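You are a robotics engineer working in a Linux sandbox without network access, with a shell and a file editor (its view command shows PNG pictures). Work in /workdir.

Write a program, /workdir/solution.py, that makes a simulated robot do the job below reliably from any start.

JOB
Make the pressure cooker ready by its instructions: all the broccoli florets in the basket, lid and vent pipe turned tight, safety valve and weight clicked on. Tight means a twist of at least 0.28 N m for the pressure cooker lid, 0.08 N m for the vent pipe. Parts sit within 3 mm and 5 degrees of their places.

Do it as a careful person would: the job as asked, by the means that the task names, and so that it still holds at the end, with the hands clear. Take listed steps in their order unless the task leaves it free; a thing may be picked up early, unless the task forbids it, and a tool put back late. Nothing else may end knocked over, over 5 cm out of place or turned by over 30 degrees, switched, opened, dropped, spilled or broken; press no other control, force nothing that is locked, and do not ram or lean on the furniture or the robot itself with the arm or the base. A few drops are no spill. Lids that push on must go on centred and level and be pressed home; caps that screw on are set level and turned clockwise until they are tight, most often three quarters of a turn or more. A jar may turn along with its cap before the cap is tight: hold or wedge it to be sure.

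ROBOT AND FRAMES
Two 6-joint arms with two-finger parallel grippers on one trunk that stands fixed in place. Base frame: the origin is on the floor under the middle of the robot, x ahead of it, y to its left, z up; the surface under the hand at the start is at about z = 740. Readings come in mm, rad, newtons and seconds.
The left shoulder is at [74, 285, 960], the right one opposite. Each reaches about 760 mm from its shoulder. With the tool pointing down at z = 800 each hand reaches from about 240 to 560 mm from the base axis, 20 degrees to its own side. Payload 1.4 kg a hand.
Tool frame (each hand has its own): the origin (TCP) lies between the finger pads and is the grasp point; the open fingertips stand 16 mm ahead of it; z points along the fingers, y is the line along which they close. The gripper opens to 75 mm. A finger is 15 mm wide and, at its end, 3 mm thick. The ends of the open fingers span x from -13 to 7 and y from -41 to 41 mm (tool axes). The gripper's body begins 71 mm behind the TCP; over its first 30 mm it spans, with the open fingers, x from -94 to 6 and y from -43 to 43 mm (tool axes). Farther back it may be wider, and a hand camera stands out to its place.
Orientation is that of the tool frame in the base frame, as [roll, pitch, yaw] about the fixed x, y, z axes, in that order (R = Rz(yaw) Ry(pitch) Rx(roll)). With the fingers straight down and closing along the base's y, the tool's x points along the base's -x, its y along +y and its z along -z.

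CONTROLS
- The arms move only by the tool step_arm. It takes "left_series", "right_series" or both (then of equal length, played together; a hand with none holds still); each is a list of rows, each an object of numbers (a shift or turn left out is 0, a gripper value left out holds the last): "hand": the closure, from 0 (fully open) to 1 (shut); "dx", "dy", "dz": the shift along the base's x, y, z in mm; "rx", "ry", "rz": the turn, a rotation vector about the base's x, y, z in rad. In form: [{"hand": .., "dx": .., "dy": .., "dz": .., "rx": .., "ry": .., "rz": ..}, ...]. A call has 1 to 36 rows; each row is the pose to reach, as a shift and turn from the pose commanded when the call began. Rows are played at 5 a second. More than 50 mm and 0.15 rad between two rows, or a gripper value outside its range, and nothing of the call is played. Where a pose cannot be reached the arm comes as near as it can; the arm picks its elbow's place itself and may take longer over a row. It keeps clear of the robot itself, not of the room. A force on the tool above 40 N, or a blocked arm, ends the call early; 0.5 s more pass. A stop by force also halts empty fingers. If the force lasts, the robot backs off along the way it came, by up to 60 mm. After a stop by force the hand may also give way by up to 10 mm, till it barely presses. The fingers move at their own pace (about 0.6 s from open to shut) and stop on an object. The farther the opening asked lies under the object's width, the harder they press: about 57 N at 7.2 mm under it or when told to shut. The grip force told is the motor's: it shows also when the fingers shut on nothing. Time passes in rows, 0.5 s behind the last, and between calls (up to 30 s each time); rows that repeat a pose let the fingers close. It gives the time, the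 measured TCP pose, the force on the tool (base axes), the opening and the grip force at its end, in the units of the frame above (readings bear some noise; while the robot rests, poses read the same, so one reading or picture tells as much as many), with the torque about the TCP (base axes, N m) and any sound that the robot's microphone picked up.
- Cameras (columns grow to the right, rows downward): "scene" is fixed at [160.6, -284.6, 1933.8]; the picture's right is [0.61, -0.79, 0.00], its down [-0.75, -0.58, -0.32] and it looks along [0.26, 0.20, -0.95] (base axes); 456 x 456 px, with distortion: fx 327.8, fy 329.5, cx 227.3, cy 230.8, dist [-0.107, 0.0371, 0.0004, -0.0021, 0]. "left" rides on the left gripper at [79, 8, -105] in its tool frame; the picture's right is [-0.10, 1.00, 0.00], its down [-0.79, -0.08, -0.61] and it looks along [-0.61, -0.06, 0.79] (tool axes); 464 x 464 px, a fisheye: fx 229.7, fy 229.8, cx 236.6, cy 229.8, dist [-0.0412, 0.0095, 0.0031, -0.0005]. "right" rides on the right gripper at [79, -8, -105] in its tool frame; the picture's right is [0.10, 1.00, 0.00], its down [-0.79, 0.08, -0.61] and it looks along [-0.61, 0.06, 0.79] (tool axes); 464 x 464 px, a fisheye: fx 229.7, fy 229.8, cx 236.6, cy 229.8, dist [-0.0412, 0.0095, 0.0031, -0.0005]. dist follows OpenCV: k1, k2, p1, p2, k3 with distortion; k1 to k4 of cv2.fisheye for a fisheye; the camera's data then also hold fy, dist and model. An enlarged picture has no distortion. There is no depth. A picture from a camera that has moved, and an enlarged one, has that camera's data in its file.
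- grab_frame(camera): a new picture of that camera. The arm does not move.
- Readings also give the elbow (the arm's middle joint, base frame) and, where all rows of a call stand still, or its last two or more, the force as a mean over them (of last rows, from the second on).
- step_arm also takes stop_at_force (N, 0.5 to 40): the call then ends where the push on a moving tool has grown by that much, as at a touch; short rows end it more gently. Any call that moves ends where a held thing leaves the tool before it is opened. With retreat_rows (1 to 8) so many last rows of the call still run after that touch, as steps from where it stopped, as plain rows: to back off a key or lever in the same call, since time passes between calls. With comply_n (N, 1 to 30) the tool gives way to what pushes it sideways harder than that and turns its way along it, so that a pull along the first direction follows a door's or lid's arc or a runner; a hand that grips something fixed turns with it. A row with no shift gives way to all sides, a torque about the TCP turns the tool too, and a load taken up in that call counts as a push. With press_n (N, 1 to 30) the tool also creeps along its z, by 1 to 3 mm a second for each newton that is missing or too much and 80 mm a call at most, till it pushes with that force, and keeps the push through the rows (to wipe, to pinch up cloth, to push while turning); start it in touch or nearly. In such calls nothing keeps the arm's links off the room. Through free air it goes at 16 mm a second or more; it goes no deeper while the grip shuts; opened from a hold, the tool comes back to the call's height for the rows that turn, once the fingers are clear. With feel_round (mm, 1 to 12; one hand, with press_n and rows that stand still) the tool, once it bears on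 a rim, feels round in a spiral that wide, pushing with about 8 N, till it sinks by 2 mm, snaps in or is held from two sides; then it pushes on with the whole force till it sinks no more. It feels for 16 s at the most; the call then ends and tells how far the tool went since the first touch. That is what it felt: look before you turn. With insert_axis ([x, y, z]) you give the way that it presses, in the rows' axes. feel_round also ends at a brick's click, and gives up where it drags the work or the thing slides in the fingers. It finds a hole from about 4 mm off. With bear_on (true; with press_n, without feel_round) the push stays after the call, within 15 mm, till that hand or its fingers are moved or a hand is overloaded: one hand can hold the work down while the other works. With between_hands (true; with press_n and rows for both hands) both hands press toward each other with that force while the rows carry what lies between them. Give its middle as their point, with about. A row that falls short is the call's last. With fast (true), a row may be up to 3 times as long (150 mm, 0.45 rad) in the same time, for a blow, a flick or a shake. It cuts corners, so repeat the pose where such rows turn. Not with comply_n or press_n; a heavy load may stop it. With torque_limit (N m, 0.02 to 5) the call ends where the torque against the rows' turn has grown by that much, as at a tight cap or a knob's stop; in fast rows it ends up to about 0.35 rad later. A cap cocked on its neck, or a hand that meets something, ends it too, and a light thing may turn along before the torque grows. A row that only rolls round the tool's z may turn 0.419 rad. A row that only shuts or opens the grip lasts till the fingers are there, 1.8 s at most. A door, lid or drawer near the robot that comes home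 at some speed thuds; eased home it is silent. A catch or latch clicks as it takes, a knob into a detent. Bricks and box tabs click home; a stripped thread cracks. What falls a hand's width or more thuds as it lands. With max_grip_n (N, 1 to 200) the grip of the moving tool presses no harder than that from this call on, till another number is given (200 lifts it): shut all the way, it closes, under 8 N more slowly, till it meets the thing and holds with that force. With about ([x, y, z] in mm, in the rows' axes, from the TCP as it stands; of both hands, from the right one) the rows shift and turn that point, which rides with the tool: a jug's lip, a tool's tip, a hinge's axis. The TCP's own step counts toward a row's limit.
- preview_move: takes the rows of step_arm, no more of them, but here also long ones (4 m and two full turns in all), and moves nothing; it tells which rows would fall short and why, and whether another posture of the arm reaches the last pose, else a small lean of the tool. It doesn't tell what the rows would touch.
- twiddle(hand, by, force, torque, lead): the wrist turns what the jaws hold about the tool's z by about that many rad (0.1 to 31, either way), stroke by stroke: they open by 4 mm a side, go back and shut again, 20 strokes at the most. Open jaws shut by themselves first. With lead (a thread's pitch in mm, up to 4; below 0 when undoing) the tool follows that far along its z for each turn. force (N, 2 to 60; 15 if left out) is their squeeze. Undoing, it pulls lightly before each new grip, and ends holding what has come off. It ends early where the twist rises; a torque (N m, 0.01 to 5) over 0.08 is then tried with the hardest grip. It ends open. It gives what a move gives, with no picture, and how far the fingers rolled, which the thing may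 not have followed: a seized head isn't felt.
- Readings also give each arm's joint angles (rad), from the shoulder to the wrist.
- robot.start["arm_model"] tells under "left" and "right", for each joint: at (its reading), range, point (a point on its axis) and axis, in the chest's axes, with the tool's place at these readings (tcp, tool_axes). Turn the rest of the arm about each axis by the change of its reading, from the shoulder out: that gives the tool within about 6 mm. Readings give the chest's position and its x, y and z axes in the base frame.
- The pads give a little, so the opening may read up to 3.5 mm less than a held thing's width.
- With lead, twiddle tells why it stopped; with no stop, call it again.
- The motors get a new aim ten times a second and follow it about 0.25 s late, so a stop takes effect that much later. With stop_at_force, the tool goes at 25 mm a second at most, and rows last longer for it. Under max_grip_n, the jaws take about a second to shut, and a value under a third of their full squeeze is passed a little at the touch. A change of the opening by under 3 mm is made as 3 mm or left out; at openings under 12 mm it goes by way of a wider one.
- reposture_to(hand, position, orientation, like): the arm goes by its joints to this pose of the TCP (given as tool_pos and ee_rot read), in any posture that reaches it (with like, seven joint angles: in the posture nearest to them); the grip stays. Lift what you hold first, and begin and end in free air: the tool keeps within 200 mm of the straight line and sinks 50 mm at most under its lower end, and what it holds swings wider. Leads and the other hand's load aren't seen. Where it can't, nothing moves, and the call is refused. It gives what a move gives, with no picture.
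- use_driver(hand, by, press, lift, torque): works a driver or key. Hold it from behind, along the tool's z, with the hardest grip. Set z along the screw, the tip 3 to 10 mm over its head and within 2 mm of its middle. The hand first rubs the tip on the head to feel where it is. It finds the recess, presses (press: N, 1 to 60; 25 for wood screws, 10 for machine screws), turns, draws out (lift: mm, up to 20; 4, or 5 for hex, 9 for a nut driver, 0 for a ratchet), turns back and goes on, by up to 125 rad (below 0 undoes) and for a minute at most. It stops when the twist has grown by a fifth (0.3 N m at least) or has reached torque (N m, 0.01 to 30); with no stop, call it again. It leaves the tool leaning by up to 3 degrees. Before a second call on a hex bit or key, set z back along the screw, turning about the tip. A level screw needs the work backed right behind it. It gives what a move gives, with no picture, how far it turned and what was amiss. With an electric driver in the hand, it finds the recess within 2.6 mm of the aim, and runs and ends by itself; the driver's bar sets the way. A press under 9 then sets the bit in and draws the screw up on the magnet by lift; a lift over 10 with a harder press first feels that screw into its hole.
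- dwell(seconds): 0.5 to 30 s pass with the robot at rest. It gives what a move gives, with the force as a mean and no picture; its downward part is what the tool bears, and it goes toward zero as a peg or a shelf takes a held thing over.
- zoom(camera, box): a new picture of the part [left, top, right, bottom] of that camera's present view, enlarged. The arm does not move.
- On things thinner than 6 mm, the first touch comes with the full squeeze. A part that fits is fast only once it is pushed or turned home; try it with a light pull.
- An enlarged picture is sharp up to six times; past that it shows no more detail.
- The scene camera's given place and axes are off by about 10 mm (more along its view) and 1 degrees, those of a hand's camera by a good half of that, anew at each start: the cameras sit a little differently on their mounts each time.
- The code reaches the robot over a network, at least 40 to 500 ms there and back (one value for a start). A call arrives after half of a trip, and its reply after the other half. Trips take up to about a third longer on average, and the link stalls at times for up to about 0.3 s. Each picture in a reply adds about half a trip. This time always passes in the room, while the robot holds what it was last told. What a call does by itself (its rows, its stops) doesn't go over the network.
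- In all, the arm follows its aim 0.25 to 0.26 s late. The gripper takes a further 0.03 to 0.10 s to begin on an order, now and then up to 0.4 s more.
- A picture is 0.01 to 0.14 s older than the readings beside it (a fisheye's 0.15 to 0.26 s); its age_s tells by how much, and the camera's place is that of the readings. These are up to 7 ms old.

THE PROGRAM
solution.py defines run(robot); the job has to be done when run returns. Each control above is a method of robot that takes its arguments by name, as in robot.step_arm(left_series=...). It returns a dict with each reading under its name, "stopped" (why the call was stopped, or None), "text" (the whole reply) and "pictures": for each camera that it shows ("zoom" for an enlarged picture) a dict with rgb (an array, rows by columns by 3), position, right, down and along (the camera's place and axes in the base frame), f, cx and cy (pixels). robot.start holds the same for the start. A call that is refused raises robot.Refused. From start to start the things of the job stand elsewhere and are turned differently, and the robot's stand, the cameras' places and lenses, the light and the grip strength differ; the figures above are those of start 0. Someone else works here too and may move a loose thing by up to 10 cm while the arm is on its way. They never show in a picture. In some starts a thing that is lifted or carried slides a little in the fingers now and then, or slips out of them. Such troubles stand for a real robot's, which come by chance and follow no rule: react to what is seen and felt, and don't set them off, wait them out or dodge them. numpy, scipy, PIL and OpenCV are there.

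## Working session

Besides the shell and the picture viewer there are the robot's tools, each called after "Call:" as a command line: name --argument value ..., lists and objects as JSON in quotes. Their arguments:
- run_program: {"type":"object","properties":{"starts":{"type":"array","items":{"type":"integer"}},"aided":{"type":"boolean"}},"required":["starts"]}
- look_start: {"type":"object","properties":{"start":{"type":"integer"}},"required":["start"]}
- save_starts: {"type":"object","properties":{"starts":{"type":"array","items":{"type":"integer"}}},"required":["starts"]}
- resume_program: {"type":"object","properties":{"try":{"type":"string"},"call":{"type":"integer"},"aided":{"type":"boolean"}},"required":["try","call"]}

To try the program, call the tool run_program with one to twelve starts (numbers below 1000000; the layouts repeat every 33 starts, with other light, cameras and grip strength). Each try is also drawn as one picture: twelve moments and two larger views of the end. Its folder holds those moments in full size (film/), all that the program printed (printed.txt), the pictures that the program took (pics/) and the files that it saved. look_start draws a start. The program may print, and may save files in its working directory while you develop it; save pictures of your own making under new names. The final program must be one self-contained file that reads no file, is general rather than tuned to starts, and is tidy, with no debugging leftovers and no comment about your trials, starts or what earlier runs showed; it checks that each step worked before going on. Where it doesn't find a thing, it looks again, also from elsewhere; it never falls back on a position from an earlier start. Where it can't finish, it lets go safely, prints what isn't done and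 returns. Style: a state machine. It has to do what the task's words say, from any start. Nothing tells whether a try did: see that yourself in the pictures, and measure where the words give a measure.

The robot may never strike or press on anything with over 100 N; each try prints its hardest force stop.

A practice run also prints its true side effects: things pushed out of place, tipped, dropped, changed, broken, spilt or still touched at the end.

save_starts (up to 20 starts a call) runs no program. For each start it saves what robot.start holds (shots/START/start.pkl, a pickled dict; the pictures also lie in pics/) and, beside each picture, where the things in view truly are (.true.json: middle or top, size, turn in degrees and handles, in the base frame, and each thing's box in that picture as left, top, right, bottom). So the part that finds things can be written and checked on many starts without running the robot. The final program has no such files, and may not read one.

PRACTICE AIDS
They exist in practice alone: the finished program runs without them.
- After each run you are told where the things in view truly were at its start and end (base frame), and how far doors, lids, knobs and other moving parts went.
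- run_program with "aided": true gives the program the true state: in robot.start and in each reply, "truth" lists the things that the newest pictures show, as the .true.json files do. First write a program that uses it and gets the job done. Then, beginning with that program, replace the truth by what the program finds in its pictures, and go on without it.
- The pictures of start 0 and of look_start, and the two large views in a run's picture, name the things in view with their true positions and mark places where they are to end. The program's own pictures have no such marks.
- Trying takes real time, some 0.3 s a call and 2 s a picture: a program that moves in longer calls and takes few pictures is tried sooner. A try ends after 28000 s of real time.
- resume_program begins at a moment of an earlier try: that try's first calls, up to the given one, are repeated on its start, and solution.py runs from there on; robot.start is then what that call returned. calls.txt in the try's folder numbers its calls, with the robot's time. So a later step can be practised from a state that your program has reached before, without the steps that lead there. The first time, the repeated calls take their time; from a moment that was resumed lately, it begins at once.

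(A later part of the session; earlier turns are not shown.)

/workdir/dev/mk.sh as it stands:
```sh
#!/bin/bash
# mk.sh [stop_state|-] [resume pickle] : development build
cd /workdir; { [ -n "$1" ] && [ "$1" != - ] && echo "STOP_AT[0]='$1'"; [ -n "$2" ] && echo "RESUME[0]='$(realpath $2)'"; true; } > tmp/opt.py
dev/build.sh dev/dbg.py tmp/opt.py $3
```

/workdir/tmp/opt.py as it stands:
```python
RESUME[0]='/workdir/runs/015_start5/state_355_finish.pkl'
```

```bash
cd /workdir && cat dev/src/70_bench.py dev/dbg.py dev/build.sh
```

```text
# ---------------------------------------------------------------- finding, taking and setting down

# Azimuth (degrees), radius, height, pitch and roll (degrees) of the postures from which the table is searched.
LOOKOUTS = {"left": [(-35, 300, 250, 8, 0), (-20, 330, 220, 3, 60), (-12, 320, 240, 28, 0), (22, 310, 240, 20, 0),
                     (18, 330, 220, 3, -65)],
            "right": [(40, 300, 250, 8, 0), (15, 330, 220, 3, -60), (18, 320, 240, 28, 0), (-4, 300, 240, 12, 0),
                      (5, 330, 220, 3, 60)]}


class Bench:
    """The two arms and what they know of the table."""

    def __init__(self, robot):
        readings = dict(robot.start)
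        self.left, self.right = self.arms = [Arm(robot, side, readings) for side in ("left", "right")]
        self.calibration, self.chart = Calibration(self.arms), None
        self.pot, self.lid, self.basket, self.trivet, self.ring = self.big = [Pot(), Lid(), Basket(), Trivet(), Ring()]
        self.pipe, self.valve, self.weight, self.florets = Pipe(), Valve(), Weight(), [Floret() for _ in range(3)]
        self.things = self.big + [self.pipe, self.valve, self.weight] + self.florets
        self.ring.level = TABLE + 15

    def room(self, *without):
        if self.chart is None:
            return Room(None, [[(520, 50, SOLID, 400, TABLE + 120)]])
        held = [arm.held for arm in self.arms]
        return Room(self.chart, [thing.obstacles() for thing in self.things
                                 if thing.frame is not None and thing not in without and thing not in held])

    def park(self, arm):
        """Draw the arm up and swing it out to its own side, as far as the wall allows."""
        azimuths = [45] if arm is self.left else [-5] if self.chart is None else [-45, -35, -25, -15, -5]
        tools = np.array([arm.reach.tool([rad(azimuth), 250, 220, 0.1, 0, 0]) for azimuth in azimuths])
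        tool = tools[np.argmax(np.minimum(self.room().clearance(tools, hand_shape(FULL_OPENING)), 50))]
        if gap(arm.tool, tool)[0] > 30:
            arm.travel(tool, self.room())

    def use(self, arm):
        self.park(self.right if arm is self.left else self.left)

    def look_about(self, arm, swing=0.0):
        """Go from lookout to lookout and give a picture at each."""
        self.use(arm)
        for azimuth, radius, height, pitch, roll in LOOKOUTS[arm.side]:
            posture = [rad(azimuth + swing), radius, height, rad(pitch), 0, rad(roll)]
            arm.travel(arm.reach.tool(posture), self.room(), FULL_OPENING)
            yield arm.view()

    def survey(self, swing):
        """Calibrate both hands, chart the table and find the things on it."""
        views = []
        for arm in self.arms:
            own, fingers = zip(*[(view, arm.finger_view()) for view in self.look_about(arm, swing)])
            if not arm.calibrate_camera(fingers):
                raise Trouble("the %s camera does not make out its fingers" % arm.side)
            for view in own:
                view.aim()
            arm.table_tint = table_tint(own)
            views += own
        self.calibration = Calibration(self.arms)
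        for thing in self.big:
            sightings = round_sightings(thing, views)
            if not sightings:
                raise Trouble("the %s is not to be seen" % thing.name)
            for _, _, view, found in sightings:
                self.calibration.add(view, found.frame, thing, thing.level)
        self.calibration.solve(4)
        for view in views:
            view.aim()
        for thing in self.big:
            thing.frame = thing.find_turn(views, pose([*self.calibration.marks[thing.mark], thing.level]))
            thing.fitted = True
        self.chart = Chart(views, self.big[:4], self.ring.place)
        for thing in self.things[len(self.big):]:
            self.pick_out(thing, views)

    def pick_out(self, thing, views):
        """Find roughly where a thing stands on the table. True if these pictures show it."""
        if thing.small:
            covers = [self.pot, self.lid, self.basket] + [self.ring] * (thing is self.weight)
            claimed = [other.place for other in self.things
                       if other is not thing and other.name == thing.name and other.frame is not None]
            places = [place for place in small_sightings(thing, views, covers, self.chart)
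                      if all(flat_distance(place, other) > 30 for other in claimed)]
            levels = [self.chart.level(place) for place in places]
            if not places and self.lid.frame is not None:
                levels = [self.lid.place[2] + 25]
                places = [place for view in views for place, _ in blobs(view, thing, levels[0] + thing.pivot)
                          if 28 < flat_distance(place, self.lid.place) < 85 and norm(place - view.eye) < 350]
            if not places:
                return False
            thing.level = levels[0]
            frame = pose([*places[0][:2], thing.level])
        else:
            sightings = round_sightings(thing, views)
            if not sightings:
                return False
            _, _, view, found = max(sightings, key=lambda one: one[1])
            frame = thing.find_turn([view], found.frame)
        thing.frame, thing.mark, thing.fitted = frame, object(), not thing.small
        return True

    def search(self, arm, thing):
        """Look for a thing that is not where it was: from here, from higher up, then from all the lookouts."""
        if self.pick_out(thing, [arm.view()]):
            return
        arm.travel(arm.drawn_in(raised(arm.tool, max(TABLE + 230 - arm.tool[2, 3], 0))), self.room(), FULL_OPENING)
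        if self.pick_out(thing, [arm.view()]):
            return
        for swing in (0, 8):
            for other in sorted(self.arms, key=lambda one: one is not arm):
                if self.pick_out(thing, list(self.look_about(other, swing))):
                    return
        raise Trouble("the %s is nowhere to be seen" % thing.name)

    def sight(self, arm, thing, spread):
        """Measure a thing at rest that is thought to be within that spread of its frame. True if it is there."""
        view = arm.close_view(thing.middle, thing.top / 2 + 12 + 1.5 * spread) if thing.small else arm.view()
        frame = thing.measure(view, spread)
        if frame is None:
            return False
        if flat_distance(frame[:3, 3], thing.place) > 20:
            thing.mark = object()
        if thing.bands and tilt_of(frame) < rad(4) and abs(frame[2, 3] - thing.level) < 10:
            local = inverse(view.camera) @ frame
            self.calibration.add(view, frame, thing, thing.level)
            self.calibration.solve(1)
            view.aim()
            frame = view.camera @ local
        thing.frame, thing.fitted = frame, True
        return True

    def inspect(self, thing):
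        """Get a close look at a thing of which only the place is known."""
        for _ in range(4):
            if thing.frame is None:
                self.search(self.left, thing)
            if thing.fitted:
                return
            tools = pose(thing.middle) @ np.array([grip(np.zeros(3), 80, lean, yaw) for lean in (0, 20, 40)
                                                   for yaw in range(0, 360, 20)])
            costs = np.array([effort(arm, tools, self.room(), FULL_OPENING) for arm in self.arms])
            side, index = np.unravel_index(costs.argmin(), costs.shape)
            if costs.min() == np.inf:
                raise Trouble("the %s is out of reach" % thing.name)
            self.use(self.arms[side])
            self.arms[side].travel(tools[index], self.room(), FULL_OPENING)
            if not self.sight(self.arms[side], thing, 22):
                self.search(self.arms[side], thing)
        if not thing.fitted:
            raise Trouble("the %s cannot be made out" % thing.name)

    def grasp(self, arm, thing, tool):
        """Steer the fingers to that pose on the thing and shut them. False if it turned out to be elsewhere."""
        own = inverse(thing.frame) @ tool
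        self.use(arm)
        arm.travel(arm.drawn_in(backed(tool, HOVER)), self.room(), thing.opening)
        for back, spread in ((NEAR, 15), (0, 6)):
            if not self.sight(arm, thing, spread):
                arm.line(arm.drawn_in(raised(arm.tool, 50)))
                self.search(arm, thing)
                return False
            length, angle = gap(thing.frame @ own, tool)
            if length > 1.2 * spread or angle > rad(15):
                arm.line(arm.drawn_in(raised(arm.tool, back)))
                return False
            tool = thing.frame @ own
            arm.settle(backed(tool, back), 50.0)
        arm.shut(thing.squeeze)
        thing.mark = object()
        if not thing.width[0] < arm.opening < thing.width[1]:
            self.let_go(arm, thing.opening)
            raise Trouble("the fingers missed the " + thing.name)
        arm.held, arm.hold, arm.lifted = thing, inverse(own), False
        return True

    def take(self, arm, thing, tool):
        if not self.grasp(arm, thing, tool):
            return False
        arm.lifted = True
        arm.steer(arm.drawn_in(raised(arm.tool, 30)), 50.0)
        self.check_hold(arm)
        return True

    def check_hold(self, arm, view=None):
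        """See that the thing is still in the hand, and how it sits there."""
        thing = arm.held
        thing.frame = arm.tool @ arm.hold
        if arm.opening < thing.width[0]:
            raise Trouble("the %s slipped out of the fingers" % thing.name)
        if thing.edges:
            view = view or (arm.close_view(thing.middle, thing.top / 2 + 16) if thing.small else arm.view())
            found = fit(view, thing.edges, thing.frame, leeway_in_hand(arm.tool, 3, 0.06), 6, thing.pivot)
            if found.score > thing.least_score:
                thing.frame, arm.hold = found.frame, inverse(arm.tool) @ found.frame

    def easiest(self, arm, frames):
        """Of the frames that the held thing might get, the one that suits the arm best."""
        cost = effort(arm, frames @ inverse(arm.hold), self.room(), arm.held.release)
        return frames[np.argmin(np.where(cost < np.inf, cost, 1000 - arm.slack(frames @ inverse(arm.hold))))]

    def let_go(self, arm, opening, rise=45.0):
        if arm.held:
            arm.held.frame, arm.held = arm.tool @ arm.hold, None
        arm.set_opening(opening, max_grip_n=200)
        arm.line(arm.drawn_in(raised(arm.tool, rise)), 60.0)

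    def set_down(self, arm, frame, level):
        thing = arm.held
        frame = self.easiest(arm, spun(frame, [0, np.pi] if is_lying(frame) else thing.symmetry))
        arm.travel(arm.drawn_in(raised(frame, 25) @ inverse(arm.hold)), self.room())
        self.check_hold(arm)
        arm.settle(raised(frame, 10) @ inverse(arm.hold), 50.0)
        arm.steer(raised(frame, -1) @ inverse(arm.hold), 20.0)
        self.let_go(arm, thing.release)
        thing.frame, thing.level = frame, level

    def put_aside(self, arm):
        """Set down what the hand holds, on a free spot near by."""
        thing, room = arm.held, self.room()
        thing.frame = arm.tool @ arm.hold
        choices = [(effort(arm, thing.stances(frame) @ inverse(arm.hold), room, thing.release).min() + against
                    + flat_distance(spot[:3, 3], thing.place) / 50, frame, spot[2, 3])
                   for spot, against in free_spots(thing, room, [arm.reach.foot], NO_POSTS) for frame in thing.rests(spot)]
        cost, frame, level = min(choices, key=lambda choice: choice[0], default=(np.inf, None, None))
        if cost == np.inf:
            raise Trouble("there is nowhere to set the %s down" % thing.name)
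        self.set_down(arm, frame, level)

    def free_hand(self, arm):
        """After trouble: set down what is still held, or note where it was lost, and back off."""
        thing = arm.held
        if thing is not None and arm.lifted:
            arm.shut(thing.squeeze)
            if arm.opening > thing.width[0]:
                arm.line(arm.drawn_in(raised(arm.tool, 25)), 40.0)
                return self.put_aside(arm)
            frame, arm.held = arm.tool @ arm.hold, None
            thing.level = self.chart.level(frame[:3, 3])
            thing.frame, thing.fitted = shifted(levelled(frame), (thing.level - frame[2, 3]) * UP), False
        if arm.held or self.room().clearance(arm.tool[None], arm.shape())[0] < 20:
            self.let_go(arm, min(arm.opening + 12, FULL_OPENING))

    def pull_nearer(self, lid):
        """Slide the lid toward the left arm under the shut fingertips."""
        arm = self.left
        tool, shift = plan_pull(lid, arm, self.room(lid))
        self.use(arm)
        arm.travel(arm.drawn_in(raised(tool, 55)), self.room(), 0.0)
        before = lid.place
        if not self.sight(arm, lid, 20):
            return self.search(arm, lid)
        if flat_distance(lid.place, before) < 25:
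            tool = shifted(tool, lid.place - before)
            arm.settle(raised(tool, 12), 40.0, 1.5)
            arm.line(tool, 20.0)
            arm.play([arm.tool] * 6 + arm.paced([arm.tool, shifted(arm.tool, shift)], 35.0), press_n=7, insert_axis=[0, 0, -1])
            say(arm, "pulled")
            lid.frame = shifted(lid.frame, (arm.tool[:3, 3] - tool[:3, 3]) * [1, 1, 0])
            arm.line(arm.drawn_in(raised(arm.tool, 55)), 50.0)
            if not self.sight(arm, lid, 25):
                self.search(arm, lid)

    def fetch(self, thing, goal=None, keep_off=None):
        """Get a thing into the left hand with a grip that suits the goal, or else just off the ground to keep off."""
        for _ in range(10):
            self.inspect(thing)
            move = plan_move(thing, self.arms, self.room(thing), goal, keep_off)
            if move is None and thing is self.lid:
                self.pull_nearer(thing)
            elif move is None:
                raise Trouble("there is no way to take the " + thing.name)
            elif self.take(move.arm, thing, move.tool):
                if move.spot:
                    self.set_down(move.arm, *move.spot)
                if not move.spot or keep_off is not None:
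                    return
        raise Trouble("the %s could not be got hold of" % thing.name)


# ---- development only
import io, os, pickle, time
np.set_printoptions(precision=1, suppress=True, linewidth=200)
LOG, TAG, TRUTH, CALLS = [], [''], {}, [0]
VERBOSE = 1
import builtins
_out = open('debug.txt', 'w')
def print(*a):
    builtins.print(*a, file=_out, flush=True)
    if a and isinstance(a[0], str) and a[0].startswith(('Not done', 'Done', '**', 'Trouble')): builtins.print(*a)
_call, _fit, _view = Arm.call, fit, Arm.view
def _logged_call(self, control, **arguments):
    reply = _call(self, control, **arguments)
    CALLS[0] += 1
    if reply.get('stopped'): print('   !! stopped', self.side, reply['stopped'])
    odd = [l for l in reply.get('text', '').split('\n') if l.strip() and not l.startswith(('left_', 'right_', 'chest', 't:', 'taken', 'left joints', 'right joints', 'truth', 'stopped in')) and control not in ('zoom', 'grab_frame')]
    if odd: print('   ~~', odd)
    if 'pictures' in reply and len(reply['pictures']):
        p = dict(list(reply['pictures'].values())[0])
        p['rgb'] = cv2.imencode('.png', p['rgb'])[1]
        LOG.append(dict(tag=TAG[0], side=self.side, pic=p, tool=self.reading, mount=self.mount.copy(), errors=self.errors.copy(), opening=self.opening, t=reply.get('t'),
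                        q=self.readings.get(self.side + '_joint angles'), truth=reply.get('truth'), fits=[], call=CALLS[0], tint=self.table_tint))
    return reply
Arm.call = _logged_call
def _logged_view(self, box=None):
    view = _view(self, box); view.index = len(LOG) - 1
    return view
Arm.view = _logged_view
def true_near(view, frame, name):
    ts = [t for t in LOG[view.index]['truth'] or [] if name.split()[-1] == t['name'].split()[-1]]
    return min(ts, key=lambda t: norm(np.array(t['centre']) - frame[:3, 3]), default=None)
def fit(view, model, guess, information, search=0.0, height=0.0):
    f = _fit(view, model, guess, information, search, height)
    if TAG[0] != 'look_around' and hasattr(view, 'index') and view.index < len(LOG):
        rows = model(apply(inverse(f.frame), view.eye)); u = view.project(apply(f.frame, rows[:, :3]))
        name = getattr(model, '__name__', '?').replace('_edges', '')
        LOG[view.index]['fits'].append(dict(name=name, pixels=u[view.shows(u)], score=f.score, frame=f.frame, guess=guess))
        if VERBOSE and (f.score > .45 or len(LOG[view.index]['fits']) < 2):
            t = true_near(view, f.frame, name)
            extra = ''
            if t:
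                c = apply(f.frame, [0, 0, t['size'][2] / 2]); extra = 'true %s y%.0f t%.0f err %s' % (t['centre'], t['yaw'], t['tilt'], c - t['centre'])
            print('   #%d %s s%.2f v%.2f at %s tilt %s d %s %s' % (view.index, name, f.score, f.seen, f.place, np.degrees(f.frame[:2, 2]), f.place - guess[:3, 3], extra))
    return f
def save_log():
    pickle.dump(LOG, open('log.pkl', 'wb'))
class _P(pickle.Pickler):
    def persistent_id(self, o):
        if o is self.robot: return 'robot'
        if isinstance(o, type) and globals().get(o.__name__) is o and o.__module__ == __name__: return o.__name__
class _U(pickle.Unpickler):
    def persistent_load(self, k): return self.robot if k == 'robot' else globals()[k]
def dump(robot, job, state):
    with open('state_%03d_%s.pkl' % (CALLS[0], state), 'wb') as f:
        p = _P(f); p.robot = robot; p.dump((job, state, CALLS[0]))
def resume(robot, path):
    u = _U(open(path, 'rb')); u.robot = robot
    job, state, CALLS[0] = u.load()
    print('   resume gap', gap(job.left.reading, pose(robot.start['left_tool_pos'], job.left.reading[:3, :3]))[0])
    job.left.readings.update({k: v for k, v in robot.start.items() if k.startswith(('left_', 'right_'))})
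    state = RESUME[1] or state
    return job, state
def _wrap_state(name):
    method = getattr(Job, name)
    def state(self):
        TAG[0] = name; dump(self.left.robot, self, name)
        print('==', name, 'call', CALLS[0], 'cpu %.0f' % time.process_time())
        if name == STOP_AT[0]: raise SystemExit
        return method(self)
    setattr(Job, name, state)
STOP_AT = [None]
for _n in [n for n, v in list(vars(Job).items()) if callable(v) and v.__code__.co_argcount == 1 and any(('"%s"' % n) in l for l in open('/workdir/dev/src/80_job.py'))]: _wrap_state(_n)
_plan_move = plan_move
def plan_move(thing, *a, **k):
    m = _plan_move(thing, *a, **k)
    if m is None: print('   plan', thing.name, None); return m
    print('   plan %s: %s cost %.1f lean %.0f roll %.0f spot %s' % (thing.name, m.arm.side, m.cost, np.degrees(np.arccos(-m.tool[2, 2])), np.degrees(m.arm.reach.posture(m.tool)[5]), m.spot and (m.spot[0][:3, 3], 'lying' * int(is_lying(m.spot[0])))))
    return m
_shut = Arm.shut
def _logged_shut(self, squeeze):
    a = self.tool; _shut(self, squeeze)
    print('   shut %.1f force %.1f moved %s F %s' % (self.opening, self.readings[self.side + '_gripper_force'], self.tool[:3, 3] - a[:3, 3], self.force))
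Arm.shut = _logged_shut
_run = run
RESUME = [None, None]
def run(robot):
    try:
        if RESUME[0]:
            job, state = resume(robot, RESUME[0])
            if 'carry_out' in globals(): carry_out(job, state)
            else:
                while state != 'stop': state = getattr(job, state)()
        else: _run(robot)
    except SystemExit: pass
    except Exception:
        import traceback; print(' ', traceback.format_exc()); print('**', traceback.format_exc()[-300:])
    finally: save_log()

_fm = Floret.measure
def _floret_measure(self, view, spread):
    f = _fm(self, view, spread)
    t = f is not None and true_near(view, f, 'floret')
    print('   #%d floret' % view.index, None if f is None else (f[:3, 3], round(np.degrees(heading(f[:, 0])))), t and (t['centre'], t['yaw'] + 90, t['tilt'], apply(inverse(f), t['centre'])))
    if f is not None: LOG[view.index]['fits'].append(dict(name='floret', pixels=view.project(apply(f, [(x, 0, 21) for x in range(-38, 13, 2)] + [(0, y, 21) for y in range(-23, 24, 2)])), score=1, frame=f))
    return f
Floret.measure = _floret_measure


def say(arm,tag):
    print('  ',tag,'z %.1f'%arm.tool[2,3],arm.tool[:2,3],'F',arm.force,'T',np.array(arm.readings[arm.side+'_wrist_torque'])*1000,'roll %.0f'%np.degrees(arm.reach.posture(arm.tool)[5]),'open %.1f'%arm.opening)
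def truth(arm,*names):
    arm.view(); print('   truth',[(t['name'].split()[-1],t['centre'],t['yaw'],t['tilt']) for t in LOG[-1]['truth'] or [] if t['name'].split()[-1] in names])
#!/bin/bash
cd /workdir; cat dev/src/*.py "$@" > solution.py; python3 -m py_compile solution.py
```

```bash
cd /workdir && dev/mk.sh && ls -la solution.py
```

```text
-rw-r--r-- 1 agent agent 114448 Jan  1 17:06 solution.py
```

Call:
run_program --starts '[0,2,8,11]' --aided true

```text
start 0: the program ran to its end; ended at 1960 s after 1241 calls; force stops 2, the hardest at 41 N; side effects: none; picture: runs/017_start0/film.png
truly, at the start (base frame, mm): pressure cooker pot middle [632.0, 84.0, 797.0], turned -95.0 degrees; steamer trivet middle [430.0, 215.0, 752.0], turned -81.0 degrees; steamer basket middle [385.0, -190.0, 777.0], turned -90.0 degrees; broccoli floret middle [330.0, 85.0, 768.0], turned -90.0 degrees; broccoli floret middle [265.0, -39.0, 759.0], turned -173.0 degrees; broccoli floret middle [359.0, -73.0, 768.0], turned -64.0 degrees; sealing ring middle [502.0, -374.0, 759.0], turned -96.0 degrees; pressure cooker lid middle [571.0, 404.0, 769.0], turned -68.0 degrees; safety valve middle [292.0, 248.0, 750.0], turned 51.0 degrees; vent pipe middle [304.0, -307.0, 748.0], turned -84.0 degrees; pressure weight middle [401.0, -542.0, 756.0], turned -161.0 degrees; cream prep board middle [335.0, 10.0, 744.0], turned -90.0 degrees; long drying board middle [502.0, -374.0, 747.0], turned -96.0 degrees; valve holder middle [360.0, 360.0, 744.0], turned -90.0 degrees
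truly, at the end (base frame, mm): pressure cooker pot middle [411.0, 227.0, 797.0], turned -12.0 degrees; pressure cooker lid middle [411.0, 227.0, 874.0], turned -178.0 degrees; safety valve middle [463.0, 229.0, 882.0], turned 135.0 degrees; vent pipe middle [359.0, 225.0, 887.0], turned -110.0 degrees; pressure weight middle [359.0, 225.0, 904.0], turned -77.0 degrees; valve holder middle [360.0, 360.0, 744.0], turned -90.0 degrees; long drying board middle [502.0, -374.0, 747.0], turned -97.0 degrees
Trouble: the right arm was stopped: stopped in row 3 (right hand): the force on the tool passed its limit at 41 N (the readings are from after the stop); the commanded pose is now the measured one.
Trouble: the vent pipe is not where it was.
Trouble: the weight cannot be made out.
Trouble: the weight cannot be made out.
Trouble: the weight cannot be made out.
Trouble: the weight cannot be made out.
Trouble: the weight cannot be made out.
Trouble: the weight cannot be made out.
Trouble: the weight is nowhere to be seen.
Trouble: the weight is nowhere to be seen.
Not done: weight clicked on

start 2: the program ran to its end; ended at 2277 s after 1300 calls; force stops 0; side effects: none; picture: runs/017_start2/film.png
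truly, at the start (base frame, mm): pressure cooker pot middle [629.0, 102.0, 797.0], turned -87.0 degrees; steamer trivet middle [443.0, 353.0, 752.0], turned -79.0 degrees; steamer basket middle [404.0, -78.0, 777.0], turned -93.0 degrees; broccoli floret middle [380.0, 235.0, 768.0], turned -90.0 degrees; broccoli floret middle [380.0, 160.0, 769.0], turned -90.0 degrees; broccoli floret middle [380.0, 85.0, 768.0], turned -90.0 degrees; sealing ring middle [628.0, -197.0, 759.0], turned -92.0 degrees; pressure cooker lid middle [745.0, 379.0, 769.0], turned -98.0 degrees; safety valve middle [362.0, 582.0, 750.0], turned -175.0 degrees; vent pipe middle [361.0, -196.0, 748.0], turned -21.0 degrees; pressure weight middle [448.0, -274.0, 756.0], turned 107.0 degrees; valve holder middle [410.0, 510.0, 744.0], turned -90.0 degrees; cream prep board middle [385.0, 160.0, 744.0], turned -90.0 degrees
truly, at the end (base frame, mm): pressure cooker pot middle [415.0, 388.0, 797.0], turned -160.0 degrees; steamer basket middle [414.0, 388.0, 808.0], turned -136.0 degrees; broccoli floret middle [380.0, 235.0, 768.0], turned -90.0 degrees; broccoli floret middle [380.0, 160.0, 769.0], turned -90.0 degrees; broccoli floret middle [380.0, 85.0, 768.0], turned -90.0 degrees; sealing ring middle [628.0, -197.0, 759.0], turned -92.0 degrees; pressure cooker lid middle [745.0, 379.0, 769.0], turned -98.0 degrees; safety valve middle [362.0, 582.0, 750.0], turned -175.0 degrees; vent pipe middle [361.0, -196.0, 748.0], turned -21.0 degrees; pressure weight middle [448.0, -274.0, 756.0], turned 107.0 degrees; valve holder middle [410.0, 510.0, 744.0], turned -90.0 degrees; cream prep board middle [385.0, 160.0, 744.0], turned -90.0 degrees
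Trouble: the basket is not in the pot.
Trouble: the basket could not be got hold of.
Trouble: the basket could not be got hold of.
Trouble: the basket could not be got hold of.
Trouble: the basket could not be got hold of.
Trouble: the basket could not be got hold of.
Trouble: the basket could not be got hold of.
Trouble: the basket could not be got hold of.
Not done: basket on the trivet, florets in the basket, sealing ring on the pot, lid on the pot, lid turned tight, vent pipe turned tight, safety valve clicked on, weight clicked on

start 8: the program ran to its end; ended at 3543 s after 1889 calls; force stops 0; side effects: none; picture: runs/017_start8/film.png
truly, at the start (base frame, mm): pressure cooker pot middle [520.0, 10.0, 797.0], turned -90.0 degrees; steamer trivet middle [389.0, 207.0, 752.0], turned -74.0 degrees; steamer basket middle [431.0, -194.0, 777.0], turned -88.0 degrees; broccoli floret middle [330.0, 85.0, 768.0], turned -90.0 degrees; broccoli floret middle [329.0, 0.0, 769.0], turned 171.0 degrees; broccoli floret middle [330.0, -65.0, 768.0], turned -90.0 degrees; sealing ring middle [537.0, -376.0, 759.0], turned -93.0 degrees; pressure cooker lid middle [646.0, 339.0, 769.0], turned 67.0 degrees; safety valve middle [371.0, 356.0, 751.0], turned -68.0 degrees; vent pipe middle [395.0, -352.0, 748.0], turned -13.0 degrees; pressure weight middle [321.0, -392.0, 756.0], turned -96.0 degrees; cream prep board middle [335.0, 10.0, 744.0], turned -90.0 degrees; valve holder middle [371.0, 356.0, 744.0], turned -68.0 degrees; long drying board middle [537.0, -376.0, 747.0], turned -93.0 degrees
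truly, at the end (base frame, mm): pressure cooker pot middle [425.0, 204.0, 797.0], turned -18.0 degrees; steamer basket middle [424.0, 204.0, 808.0], turned -51.0 degrees; broccoli floret middle [330.0, 85.0, 768.0], turned -90.0 degrees; broccoli floret middle [329.0, 0.0, 769.0], turned 171.0 degrees; broccoli floret middle [330.0, -65.0, 768.0], turned -90.0 degrees; sealing ring middle [537.0, -376.0, 759.0], turned -93.0 degrees; pressure cooker lid middle [646.0, 339.0, 769.0], turned 67.0 degrees; safety valve middle [371.0, 356.0, 751.0], turned -68.0 degrees; vent pipe middle [395.0, -352.0, 748.0], turned -13.0 degrees; pressure weight middle [321.0, -392.0, 756.0], turned -96.0 degrees; valve holder middle [371.0, 356.0, 744.0], turned -68.0 degrees; long drying board middle [537.0, -376.0, 747.0], turned -93.0 degrees
Trouble: the basket is not in the pot.
Trouble: the basket could not be got hold of.
Trouble: the basket could not be got hold of.
Trouble: the basket is not in the pot.
Trouble: the basket could not be got hold of.
Trouble: the basket could not be got hold of.
Trouble: the basket could not be got hold of.
Trouble: the basket could not be got hold of.
Not done: basket on the trivet, florets in the basket, sealing ring on the pot, lid on the pot, lid turned tight, vent pipe turned tight, safety valve clicked on, weight clicked on

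start 11: the program ran to its end; ended at 1724 s after 787 calls; force stops 0; side effects: pc pot on the floor; pc trivet on the floor; pc basket on the floor; picture: runs/017_start11/film.png
truly, at the start (base frame, mm): pressure cooker pot middle [620.0, 60.0, 797.0], turned -90.0 degrees; steamer trivet middle [554.0, 275.0, 752.0], turned -93.0 degrees; steamer basket middle [474.0, -146.0, 777.0], turned -90.0 degrees; broccoli floret middle [430.0, 135.0, 768.0], turned -90.0 degrees; broccoli floret middle [430.0, 60.0, 769.0], turned -90.0 degrees; broccoli floret middle [430.0, -15.0, 768.0], turned -90.0 degrees; sealing ring middle [653.0, -333.0, 759.0], turned -84.0 degrees; pressure cooker lid middle [790.0, 476.0, 769.0], turned 52.0 degrees; safety valve middle [513.0, 461.0, 750.0], turned 28.0 degrees; vent pipe middle [445.0, -260.0, 748.0], turned 116.0 degrees; pressure weight middle [456.0, -341.0, 756.0], turned -167.0 degrees; valve holder middle [460.0, 410.0, 744.0], turned -90.0 degrees
truly, at the end (base frame, mm): pressure cooker pot middle [453.0, 902.0, 86.0], turned -25.0 degrees; steamer trivet middle [21.0, 470.0, 36.0], turned 98.0 degrees; steamer basket middle [-105.0, 431.0, 36.0], turned 105.0 degrees; broccoli floret middle [-100.0, 463.0, 20.0], turned -61.0 degrees; broccoli floret middle [-69.0, 359.0, 25.0], turned 100.0 degrees; sealing ring middle [-180.0, 352.0, 4.0], turned 86.0 degrees; pressure cooker lid middle [771.0, 473.0, 769.0], turned 53.0 degrees; vent pipe middle [445.0, -260.0, 748.0], turned 116.0 degrees; pressure weight middle [456.0, -341.0, 756.0], turned -167.0 degrees; valve holder middle [460.0, 410.0, 744.0], turned -90.0 degrees
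Trouble: the pot does not come to its place.
Trouble: the lid could not be got hold of.
Trouble: the lid could not be got hold of.
Trouble: the pot is nowhere to be seen.
Trouble: the pot is nowhere to be seen.
Trouble: the pot is nowhere to be seen.
Trouble: the pot is nowhere to be seen.
Trouble: the pot is nowhere to be seen.
Trouble: the pot is nowhere to be seen.
Not done: lid on the pot, lid turned tight, vent pipe turned tight, safety valve clicked on, weight clicked on
```

View /workdir/runs/017_start11/film.png

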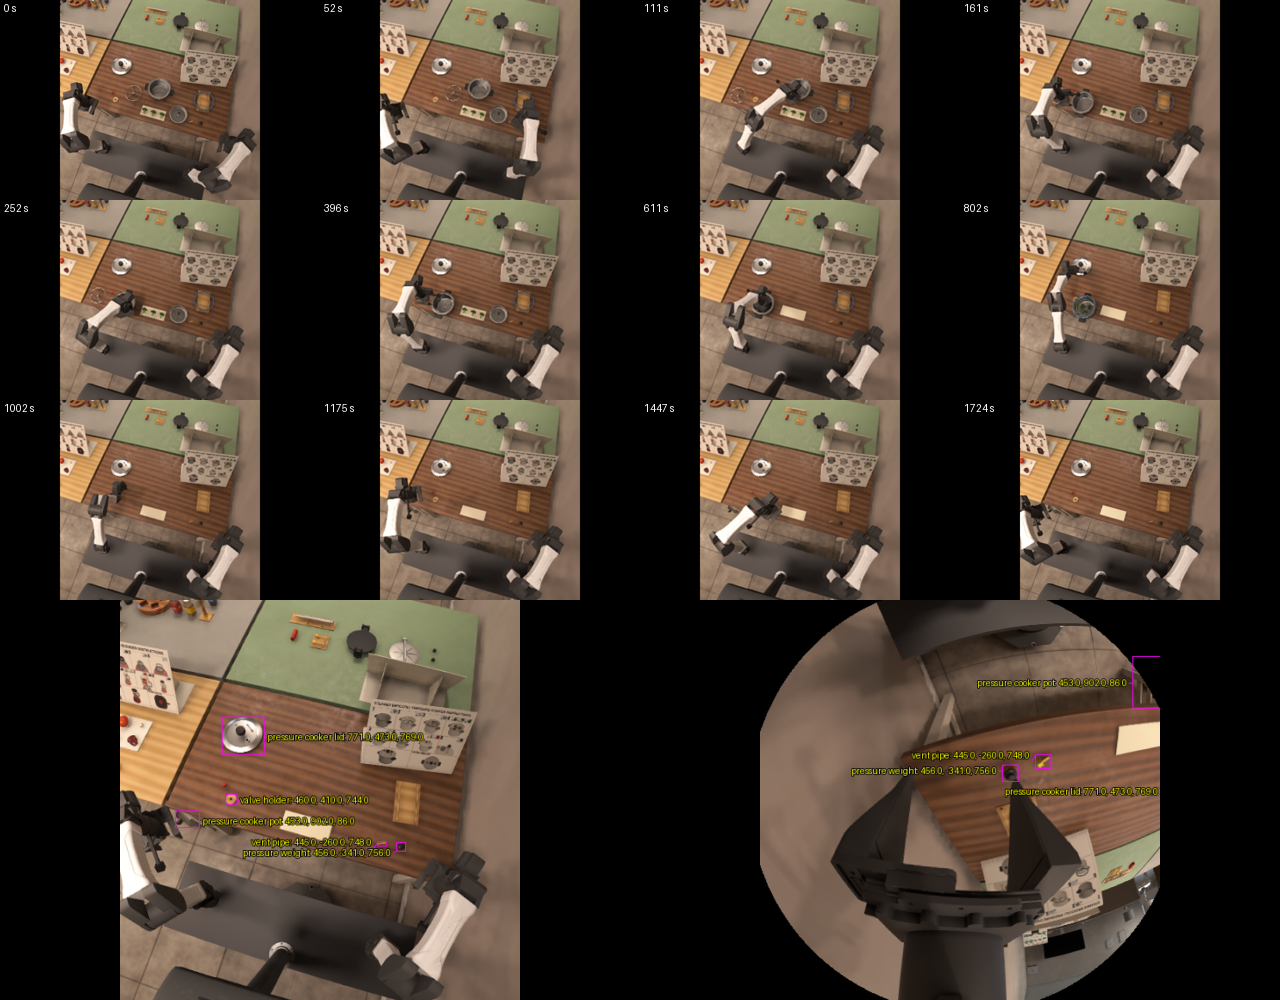

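```bash
cd /workdir; grep -v '^   #' runs/017_start11/debug.txt | cut -c1-220 | head -120
```

```text
== look_around call 0 cpu 0
== clear_way call 32 cpu 11
   plan trivet: left cost 8.3 lean 4 roll -30 spot (array([463., 573., 740.]), '')
   shut 3.6 force 55.3 moved [0.6 0.7 1.7] F [-3.  -0.5 -0.6]
== slide_pot call 53 cpu 12
   shut 15.2 force 54.7 moved [2.3 0.  0.2] F [ 3.3 -3.1  0.8]
   shut 15.6 force 54.9 moved [-2.7 -0.8  0.3] F [-1.3  0.1 -0.2]
   shut 15.2 force 54.7 moved [0.2 1.7 0.6] F [ 0.   0.6 -0.6]
   shut 15.2 force 54.7 moved [-0.7  0.2  1.5] F [0.  0.5 0.3]
   shut 15.2 force 55.0 moved [-0.7  0.5 -0.1] F [-3.   0.5  0.2]
Trouble: the pot does not come to its place.
== recover call 128 cpu 14
== clear_way call 128 cpu 14
== slide_pot call 128 cpu 14
   shut 15.6 force 54.2 moved [-1.  -0.7  0.7] F [ 2.  -0.3  0. ]
   shut 15.2 force 54.9 moved [-0.1 -1.1  0.4] F [-2.1 -1.2 -0.6]
== put_trivet call 158 cpu 15
   plan trivet: left cost 1.5 lean 10 roll 6 spot None
   shut 3.2 force 54.6 moved [-0.7 -0.3 -1. ] F [1.5 1.6 0.2]
   seated trivet [-1.3 -3.4  5.8] 0.5911739429493852
   shut 3.2 force 54.5 moved [ 0.9 -0.1  0.7] F [-0.2  0.4  1. ]
   seated trivet [0.2 0.6 6. ] 0.9727974136061801
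== put_basket call 199 cpu 16
   plan basket: left cost 5.3 lean 38 roll -2 spot None
   shut 16.8 force 55.4 moved [ 0.  -1.2  2. ] F [ 1.4 -1.9  1.5]
   seated basket [ 0.5  1.1 30.6] 0.2835509389197716
== put_florets call 223 cpu 17
   plan floret: left cost 4.4 lean 12 roll 27 spot None
   shut 44.4 force 3.0 moved [-1.3  0.9 -0.8] F [ 2.1 -0.7 -0.3]
   greens 884
== put_florets call 254 cpu 17
   plan floret: left cost 9.1 lean 0 roll -1 spot None
   shut 41.2 force 4.6 moved [ 0.6 -0.6  1. ] F [ 2.1 -0.1  1.1]
   greens 1992
== put_florets call 280 cpu 18
   plan floret: left cost 12.0 lean 0 roll 21 spot None
   shut 44.8 force 6.8 moved [-0.8  0.5 -0.8] F [ 0.8  0.7 -0.2]
   greens 3040
== put_florets call 307 cpu 18
== put_ring call 307 cpu 18
   plan ring: right cost 20.4 lean 0 roll -93 spot (array([445.,  15., 748.]), '')
   shut 7.2 force 45.0 moved [-0.5  0.5 -0.1] F [ 0.5 -0.9  1. ]
   plan ring: left cost 3.9 lean 0 roll -32 spot None
   shut 6.8 force 44.8 moved [ 0.2  0.1 -0.2] F [-1.4  0.9  0.6]
   seated ring [ -0.3   0.7 110.8] 0.938840291251318
== put_lid call 356 cpu 20
   plan lid None
   pulled z 750.9 [671.  421.7] F [-5.4 -0.2  7.8] T [ 60. -50. -20.] roll -57 open 0.0
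   plan lid None
   plan lid None
   ~~ ['the left forearm leant on something, up to 24 N']
   pulled z 744.0 [664.5 398.5] F [5.6 4.1 7.5] T [-30. -20.  20.] roll 91 open 0.0
   ~~ ['the left forearm leant on something, up to 23 N']
   plan lid None
   plan lid None
   ~~ ['the left forearm leant on something, up to 16 N']
   pulled z 745.0 [665.  398.7] F [-0.4  2.5  9.8] T [ 40. -50.  70.] roll 91 open 0.0
   ~~ ['the left forearm leant on something, up to 14 N']
   plan lid None
   plan lid None
   pulled z 746.0 [637.3 434.1] F [-0.5 -0.7  8.6] T [ 140. -110.   30.] roll 87 open 0.0
   plan lid None
   ~~ ['the left forearm leant on something, up to 15 N']
   pulled z 746.6 [647.4 472.1] F [4.5 1.2 7.7] T [ 50. -50. -40.] roll -61 open 0.0
   ~~ ['the left forearm leant on something, up to 13 N']
   plan lid None
   plan lid None
   ~~ ['the left forearm leant on something, up to 14 N']
   pulled z 744.5 [647.5 472.8] F [4.1 0.7 7.3] T [ 30. -10. -70.] roll -61 open 0.0
   ~~ ['the left forearm leant on something, up to 12 N']
Trouble: the lid could not be got hold of.
== recover call 421 cpu 25
== put_lid call 428 cpu 26
   plan lid None
   plan lid None
   pulled z 743.1 [657.5 457. ] F [-1.6 -1.6  7.6] T [120. -40.  80.] roll 86 open 0.0
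   plan lid None
   ~~ ['the left forearm leant on something, up to 27 N']
   pulled z 741.1 [628.7 426.1] F [4.5 1.8 8.4] T [ 0. 30.  0.] roll -57 open 0.0
   ~~ ['the left forearm leant on something, up to 26 N']
   plan lid None
   plan lid None
   pulled z 745.3 [656. 438.] F [-0.2  0.   6.6] T [ 30. -40.   0.] roll -58 open 0.0
   plan lid None
   plan lid None
   pulled z 742.1 [655.  456.2] F [-1.4 -0.6  7.6] T [ 60. -80.  10.] roll 85 open 0.0
   plan lid None
   ~~ ['the left forearm leant on something, up to 19 N']
   pulled z 739.2 [629.6 426. ] F [5.  2.2 8.2] T [  30. -110.    0.] roll -57 open 0.0
   ~~ ['the left forearm leant on something, up to 18 N', 'heard: thud, thud, thud, thud']
   plan lid None
   pulled z 742.6 [630.8 431.9] F [1.4 0.9 7. ] T [  30. -130.  -30.] roll -58 open 0.0
   plan lid: left cost 9.0 lean 51 roll -2 spot None
Trouble: the lid could not be got hold of.
== recover call 490 cpu 32
Trouble: the pot is nowhere to be seen.
== recover call 539 cpu 36
Trouble: the pot is nowhere to be seen.
== recover call 589 cpu 40
Trouble: the pot is nowhere to be seen.
== recover call 638 cpu 44
Trouble: the pot is nowhere to be seen.
== recover call 688 cpu 48
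Trouble: the pot is nowhere to be seen.
== recover call 737 cpu 52
Trouble: the pot is nowhere to be seen.
== finish call 786 cpu 56
Not done: lid on the pot, lid turned tight, vent pipe turned tight, safety valve clicked on, weight clicked on
```

```bash
cd /workdir && for s in 0 2 8 11; do stat -c '%n %y' runs/017_start$s/state_000* runs/017_start$s/debug.txt runs/017_start$s/film.png; done; grep -v '^   #' runs/017_start0/debug.txt | cut -c1-200 | head -150
```

```text
runs/017_start0/state_000_look_around.pkl 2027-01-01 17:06:55.248078069 +0000
runs/017_start0/debug.txt 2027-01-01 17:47:23.159341104 +0000
runs/017_start0/film.png 1970-01-01 00:00:00.000000000 +0000
runs/017_start2/state_000_look_around.pkl 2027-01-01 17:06:59.482007127 +0000
runs/017_start2/debug.txt 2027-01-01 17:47:10.211340631 +0000
runs/017_start2/film.png 1970-01-01 00:00:00.000000000 +0000
runs/017_start8/state_000_look_around.pkl 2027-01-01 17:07:00.119252544 +0000
runs/017_start8/debug.txt 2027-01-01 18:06:39.235427237 +0000
runs/017_start8/film.png 1970-01-01 00:00:00.000000000 +0000
runs/017_start11/state_000_look_around.pkl 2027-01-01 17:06:59.567252524 +0000
runs/017_start11/debug.txt 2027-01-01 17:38:19.072132455 +0000
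runs/017_start11/film.png 1970-01-01 00:00:00.000000000 +0000
== look_around call 0 cpu 0
== clear_way call 32 cpu 11
   plan trivet: left cost 7.9 lean 4 roll -9 spot (array([355., 546., 740.]), '')
   shut 3.5 force 57.3 moved [-0.5  0.2  0.2] F [1.  0.4 0.3]
   plan safety valve: left cost 7.0 lean 0 roll 2 spot (array([418., 438., 740.]), '')
   shut 16.2 force 57.2 moved [-0.1 -0.2 -0.2] F [ 0.4  0.1 -0.1]
== slide_pot call 69 cpu 13
   shut 15.7 force 56.4 moved [-0.   0.8 -0. ] F [-2.4  0.2  0.5]
   shut 15.4 force 57.1 moved [-1.1 -1.5 -0.2] F [-1.4 -2.   0.2]
   shut 15.1 force 58.2 moved [-1.2  2.1  0. ] F [-0.6  0.7 -0.4]
== put_trivet call 111 cpu 15
   plan trivet: left cost 1.7 lean 4 roll 0 spot None
   shut 3.5 force 56.8 moved [-1.  -0.9  0.4] F [-0.5 -0.8  3. ]
   seated trivet [2.8 0.2 2.9] 0.5297866454719915
   shut 3.2 force 56.9 moved [-0.1 -0.2 -0.1] F [-0.7 -0.3  0.1]
   seated trivet [ 1.2 -0.6  2.4] 1.097226771415382
== put_basket call 147 cpu 15
   plan basket: left cost 5.4 lean 30 roll -3 spot None
   plan basket: left cost 5.4 lean 39 roll -0 spot None
   shut 16.7 force 57.1 moved [-0.4  0.1  0.2] F [-1.3  1.9  0.1]
   seated basket [ 2.7  1.9 31.7] 0.5164203803189796
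   shut 16.7 force 56.9 moved [0.5 0.7 0.2] F [-0.5 -0.9  0.1]
   seated basket [-1.3 -0.4 32.2] 0.7547949119829716
== put_florets call 189 cpu 16
   plan floret: left cost 3.2 lean 0 roll -50 spot None
   shut 43.2 force 7.5 moved [ 1.1  0.1 -0.1] F [-1.4  1.3  2. ]
   greens 1164
== put_florets call 210 cpu 17
   plan floret: left cost 20.3 lean 12 roll -7 spot (array([328., 555., 740.]), '')
   shut 35.9 force 5.2 moved [ 0.1  0.5 -0.3] F [-0.1 -0.4 -0.1]
   plan floret: left cost 7.3 lean 0 roll 15 spot None
   shut 42.1 force 7.3 moved [-0.2  0.2  0.7] F [-1.2 -1.4 -0.4]
   greens 2108
== put_florets call 249 cpu 18
   plan floret: left cost 10.2 lean 0 roll 80 spot None
   shut 40.8 force 6.6 moved [ 0.4 -0.6  0.6] F [-1.1  1.3  0.4]
   greens 3480
== put_florets call 282 cpu 19
== put_ring call 282 cpu 19
   plan ring: right cost 19.1 lean 0 roll -0 spot (array([517., -48., 740.]), '')
   shut 7.3 force 28.2 moved [ 0.6 -0.5 -0.1] F [-1.7  0.8  0. ]
   plan ring: left cost 7.2 lean 0 roll 82 spot None
   shut 7.3 force 48.7 moved [-1.   0.6 -0. ] F [-2.4  2.7  4.4]
   seated ring [ -0.    0.7 109.9] 0.583265189340309
== put_lid call 326 cpu 20
   plan lid: left cost 2.9 lean 20 roll 0 spot None
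   shut 42.7 force 56.5 moved [-1.1  0.2 -0.5] F [-3.9 -1.  -0.2]
   pot past lid [ 2.7 -2.9  0.9]
   lid down at 109.76403547772622 [-0.1 -0.2 -1.1] None
   lid [  0.    0.  106.8] 0.5193933705324324 -86.31471588391175
== tighten_lid call 350 cpu 21
   shut 42.7 force 56.6 moved [-1.2 -0.8 -0.1] F [ 1.6  0.3 -1. ]
   !! stopped left stopped in row 27 (left hand): the torque grew by the amount asked; the commanded pose is now the measured one
   twisted 91.84337961749019 230.0 91.84337961749019
   !! stopped left stopped in row 5 (left hand): the torque grew by the amount asked; the commanded pose is now the measured one
   again 0.11538029068167334
   lid [  0.    0.  104.7] 0.08592660322447848 -177.18349434442828
== put_pipe call 366 cpu 21
   plan vent pipe: right cost 16.5 lean 40 roll -44 spot (array([337.,  69., 748.]), '')
   !! stopped right stopped in row 3 (right hand): the force on the tool passed its limit at 41 N (the readings are from after the stop); the commanded pose is now the measured one
   ~~ ['stops so far: 1, the hardest at 41 N']
Trouble: the right arm was stopped: stopped in row 3 (right hand): the force on the tool passed its limit at 41 N (the readings are from after the stop); the commanded pose is now the measured one.
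== recover call 378 cpu 25
   ~~ ['stops so far: 1, the hardest at 41 N']
   ~~ ['stops so far: 1, the hardest at 41 N']
   ~~ ['stops so far: 1, the hardest at 41 N']
   ~~ ['stops so far: 1, the hardest at 41 N']
   lid [  0.    0.  104.4] 0.4593882033692791 -177.18336048133114
== put_pipe call 383 cpu 25
   plan vent pipe: right cost 18.8 lean 40 roll -45 spot (array([337.,  69., 748.]), '')
   ~~ ['stops so far: 1, the hardest at 41 N']
   ~~ ['stops so far: 1, the hardest at 41 N']
   ~~ ['stops so far: 1, the hardest at 41 N']
   ~~ ['stops so far: 1, the hardest at 41 N']
   ~~ ['stops so far: 1, the hardest at 41 N']
   ~~ ['stops so far: 1, the hardest at 41 N']
   !! stopped right stopped in row 1 (right hand): the force on the tool passed its limit at 40 N (the readings are from after the stop); the commanded pose is now the measured one
   ~~ ['stops so far: 2, the hardest at 41 N']
   ~~ ['stops so far: 2, the hardest at 41 N']
   shut 7.3 force 56.9 moved [ 2.  -0.1  5.9] F [ 1.3 -4.8 12.1]
   ~~ ['stops so far: 2, the hardest at 41 N']
   ~~ ['stops so far: 2, the hardest at 41 N']
   ~~ ['stops so far: 2, the hardest at 41 N']
   ~~ ['stops so far: 2, the hardest at 41 N']
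   ~~ ['stops so far: 2, the hardest at 41 N']
   ~~ ['stops so far: 2, the hardest at 41 N']
   plan vent pipe: left cost 0.1 lean 0 roll -0 spot None
   ~~ ['stops so far: 2, the hardest at 41 N']
   ~~ ['stops so far: 2, the hardest at 41 N']
   ~~ ['stops so far: 2, the hardest at 41 N']
   ~~ ['stops so far: 2, the hardest at 41 N']
   ~~ ['stops so far: 2, the hardest at 41 N']
   ~~ ['stops so far: 2, the hardest at 41 N']
   ~~ ['stops so far: 2, the hardest at 41 N']
   ~~ ['stops so far: 2, the hardest at 41 N']
   ~~ ['stops so far: 2, the hardest at 41 N']
   shut 7.6 force 56.4 moved [ 0.3 -0.1  0.1] F [-0.1  0.8  0. ]
   ~~ ['stops so far: 2, the hardest at 41 N']
   ~~ ['stops so far: 2, the hardest at 41 N']
   miss [-1.7 -0.4 18.4] [-0.5  2. ] 0.52
   ~~ ['stops so far: 2, the hardest at 41 N']
   miss [-0.5  0.8 17.8] [0.3 0.6] 0.55
   ~~ ['stops so far: 2, the hardest at 41 N']
   miss [ 0.1  0.7 14.8] [-0.  -0.2] 0.55
   ~~ ['stops so far: 2, the hardest at 41 N']
   ~~ ['stops so far: 2, the hardest at 41 N']
   ~~ ['stops so far: 2, the hardest at 41 N']
   on lid [ 0.4  1.9 -3.4] z 908.0 [364.  225.6] F [-0.7 -0.2  2.5] T [ 100. -160.  -50.] roll -6 open 7.6
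   ~~ ['stops so far: 2, the hardest at 41 N']
   ~~ ['stops so far: 2, the hardest at 41 N']
== put_pipe call 428 cpu 29
   ~~ ['stops so far: 2, the hardest at 41 N']
   sits vent pipe [1.8 0.2 6.8] 0.12353938126678699 0.65
   ~~ ['stops so far: 2, the hardest at 41 N']
   ~~ ['stops so far: 2, the hardest at 41 N']
   ~~ ['stops so far: 2, the hardest at 41 N']
   ~~ ['stops so far: 2, the hardest at 41 N']
   ~~ ['stops so far: 2, the hardest at 41 N']
   ~~ ['stops so far: 2, the hardest at 41 N']
   shut 7.6 force 57.2 moved [0.4 0.4 0.2] F [0.8 0.4 0.2]
   ~~ ['stops so far: 2, the hardest at 41 N']
   twisted 215.96140605223238 230.0 215.96140605223238
   ~~ ['stops so far: 2, the hardest at 41 N']
   ~~ ['stops so far: 2, the hardest at 41 N']
   ~~ ['stops so far: 2, the hardest at 41 N']
   ~~ ['stops so far: 2, the hardest at 41 N']
   ~~ ['stops so far: 2, the hardest at 41 N']
   ~~ ['stops so far: 2, the hardest at 41 N']
   ~~ ['stops so far: 2, the hardest at 41 N']
   ~~ ['stops so far: 2, the hardest at 41 N']
   ~~ ['stops so far: 2, the hardest at 41 N']
   ~~ ['stops so far: 2, the hardest at 41 N']
   shut 7.6 force 56.5 moved [-1.1  0.   0.5] F [-1.9  0.1 -0.1]
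   ~~ ['stops so far: 2, the hardest at 41 N']
   twisted 216.15573266063086 230.0 432.11713871286327
   ~~ ['stops so far: 2, the hardest at 41 N']
   ~~ ['stops so far: 2, the hardest at 41 N']
   ~~ ['stops so far: 2, the hardest at 41 N']
   ~~ ['stops so far: 2, the hardest at 41 N']
   ~~ ['stops so far: 2, the hardest at 41 N']
   ~~ ['stops so far: 2, the hardest at 41 N']
   ~~ ['stops so far: 2, the hardest at 41 N']
   ~~ ['stops so far: 2, the hardest at 41 N']
   shut 7.6 force 56.5 moved [-0.2 -0.2 -0.1] F [0.5 0.1 0.1]
   ~~ ['stops so far: 2, the hardest at 41 N']
   twisted 216.08665606519995 230.0 648.2037947780632
   ~~ ['stops so far: 2, the hardest at 41 N']
   ~~ ['stops so far: 2, the hardest at 41 N']
   ~~ ['stops so far: 2, the hardest at 41 N']
   ~~ ['stops so far: 2, the hardest at 41 N']
```

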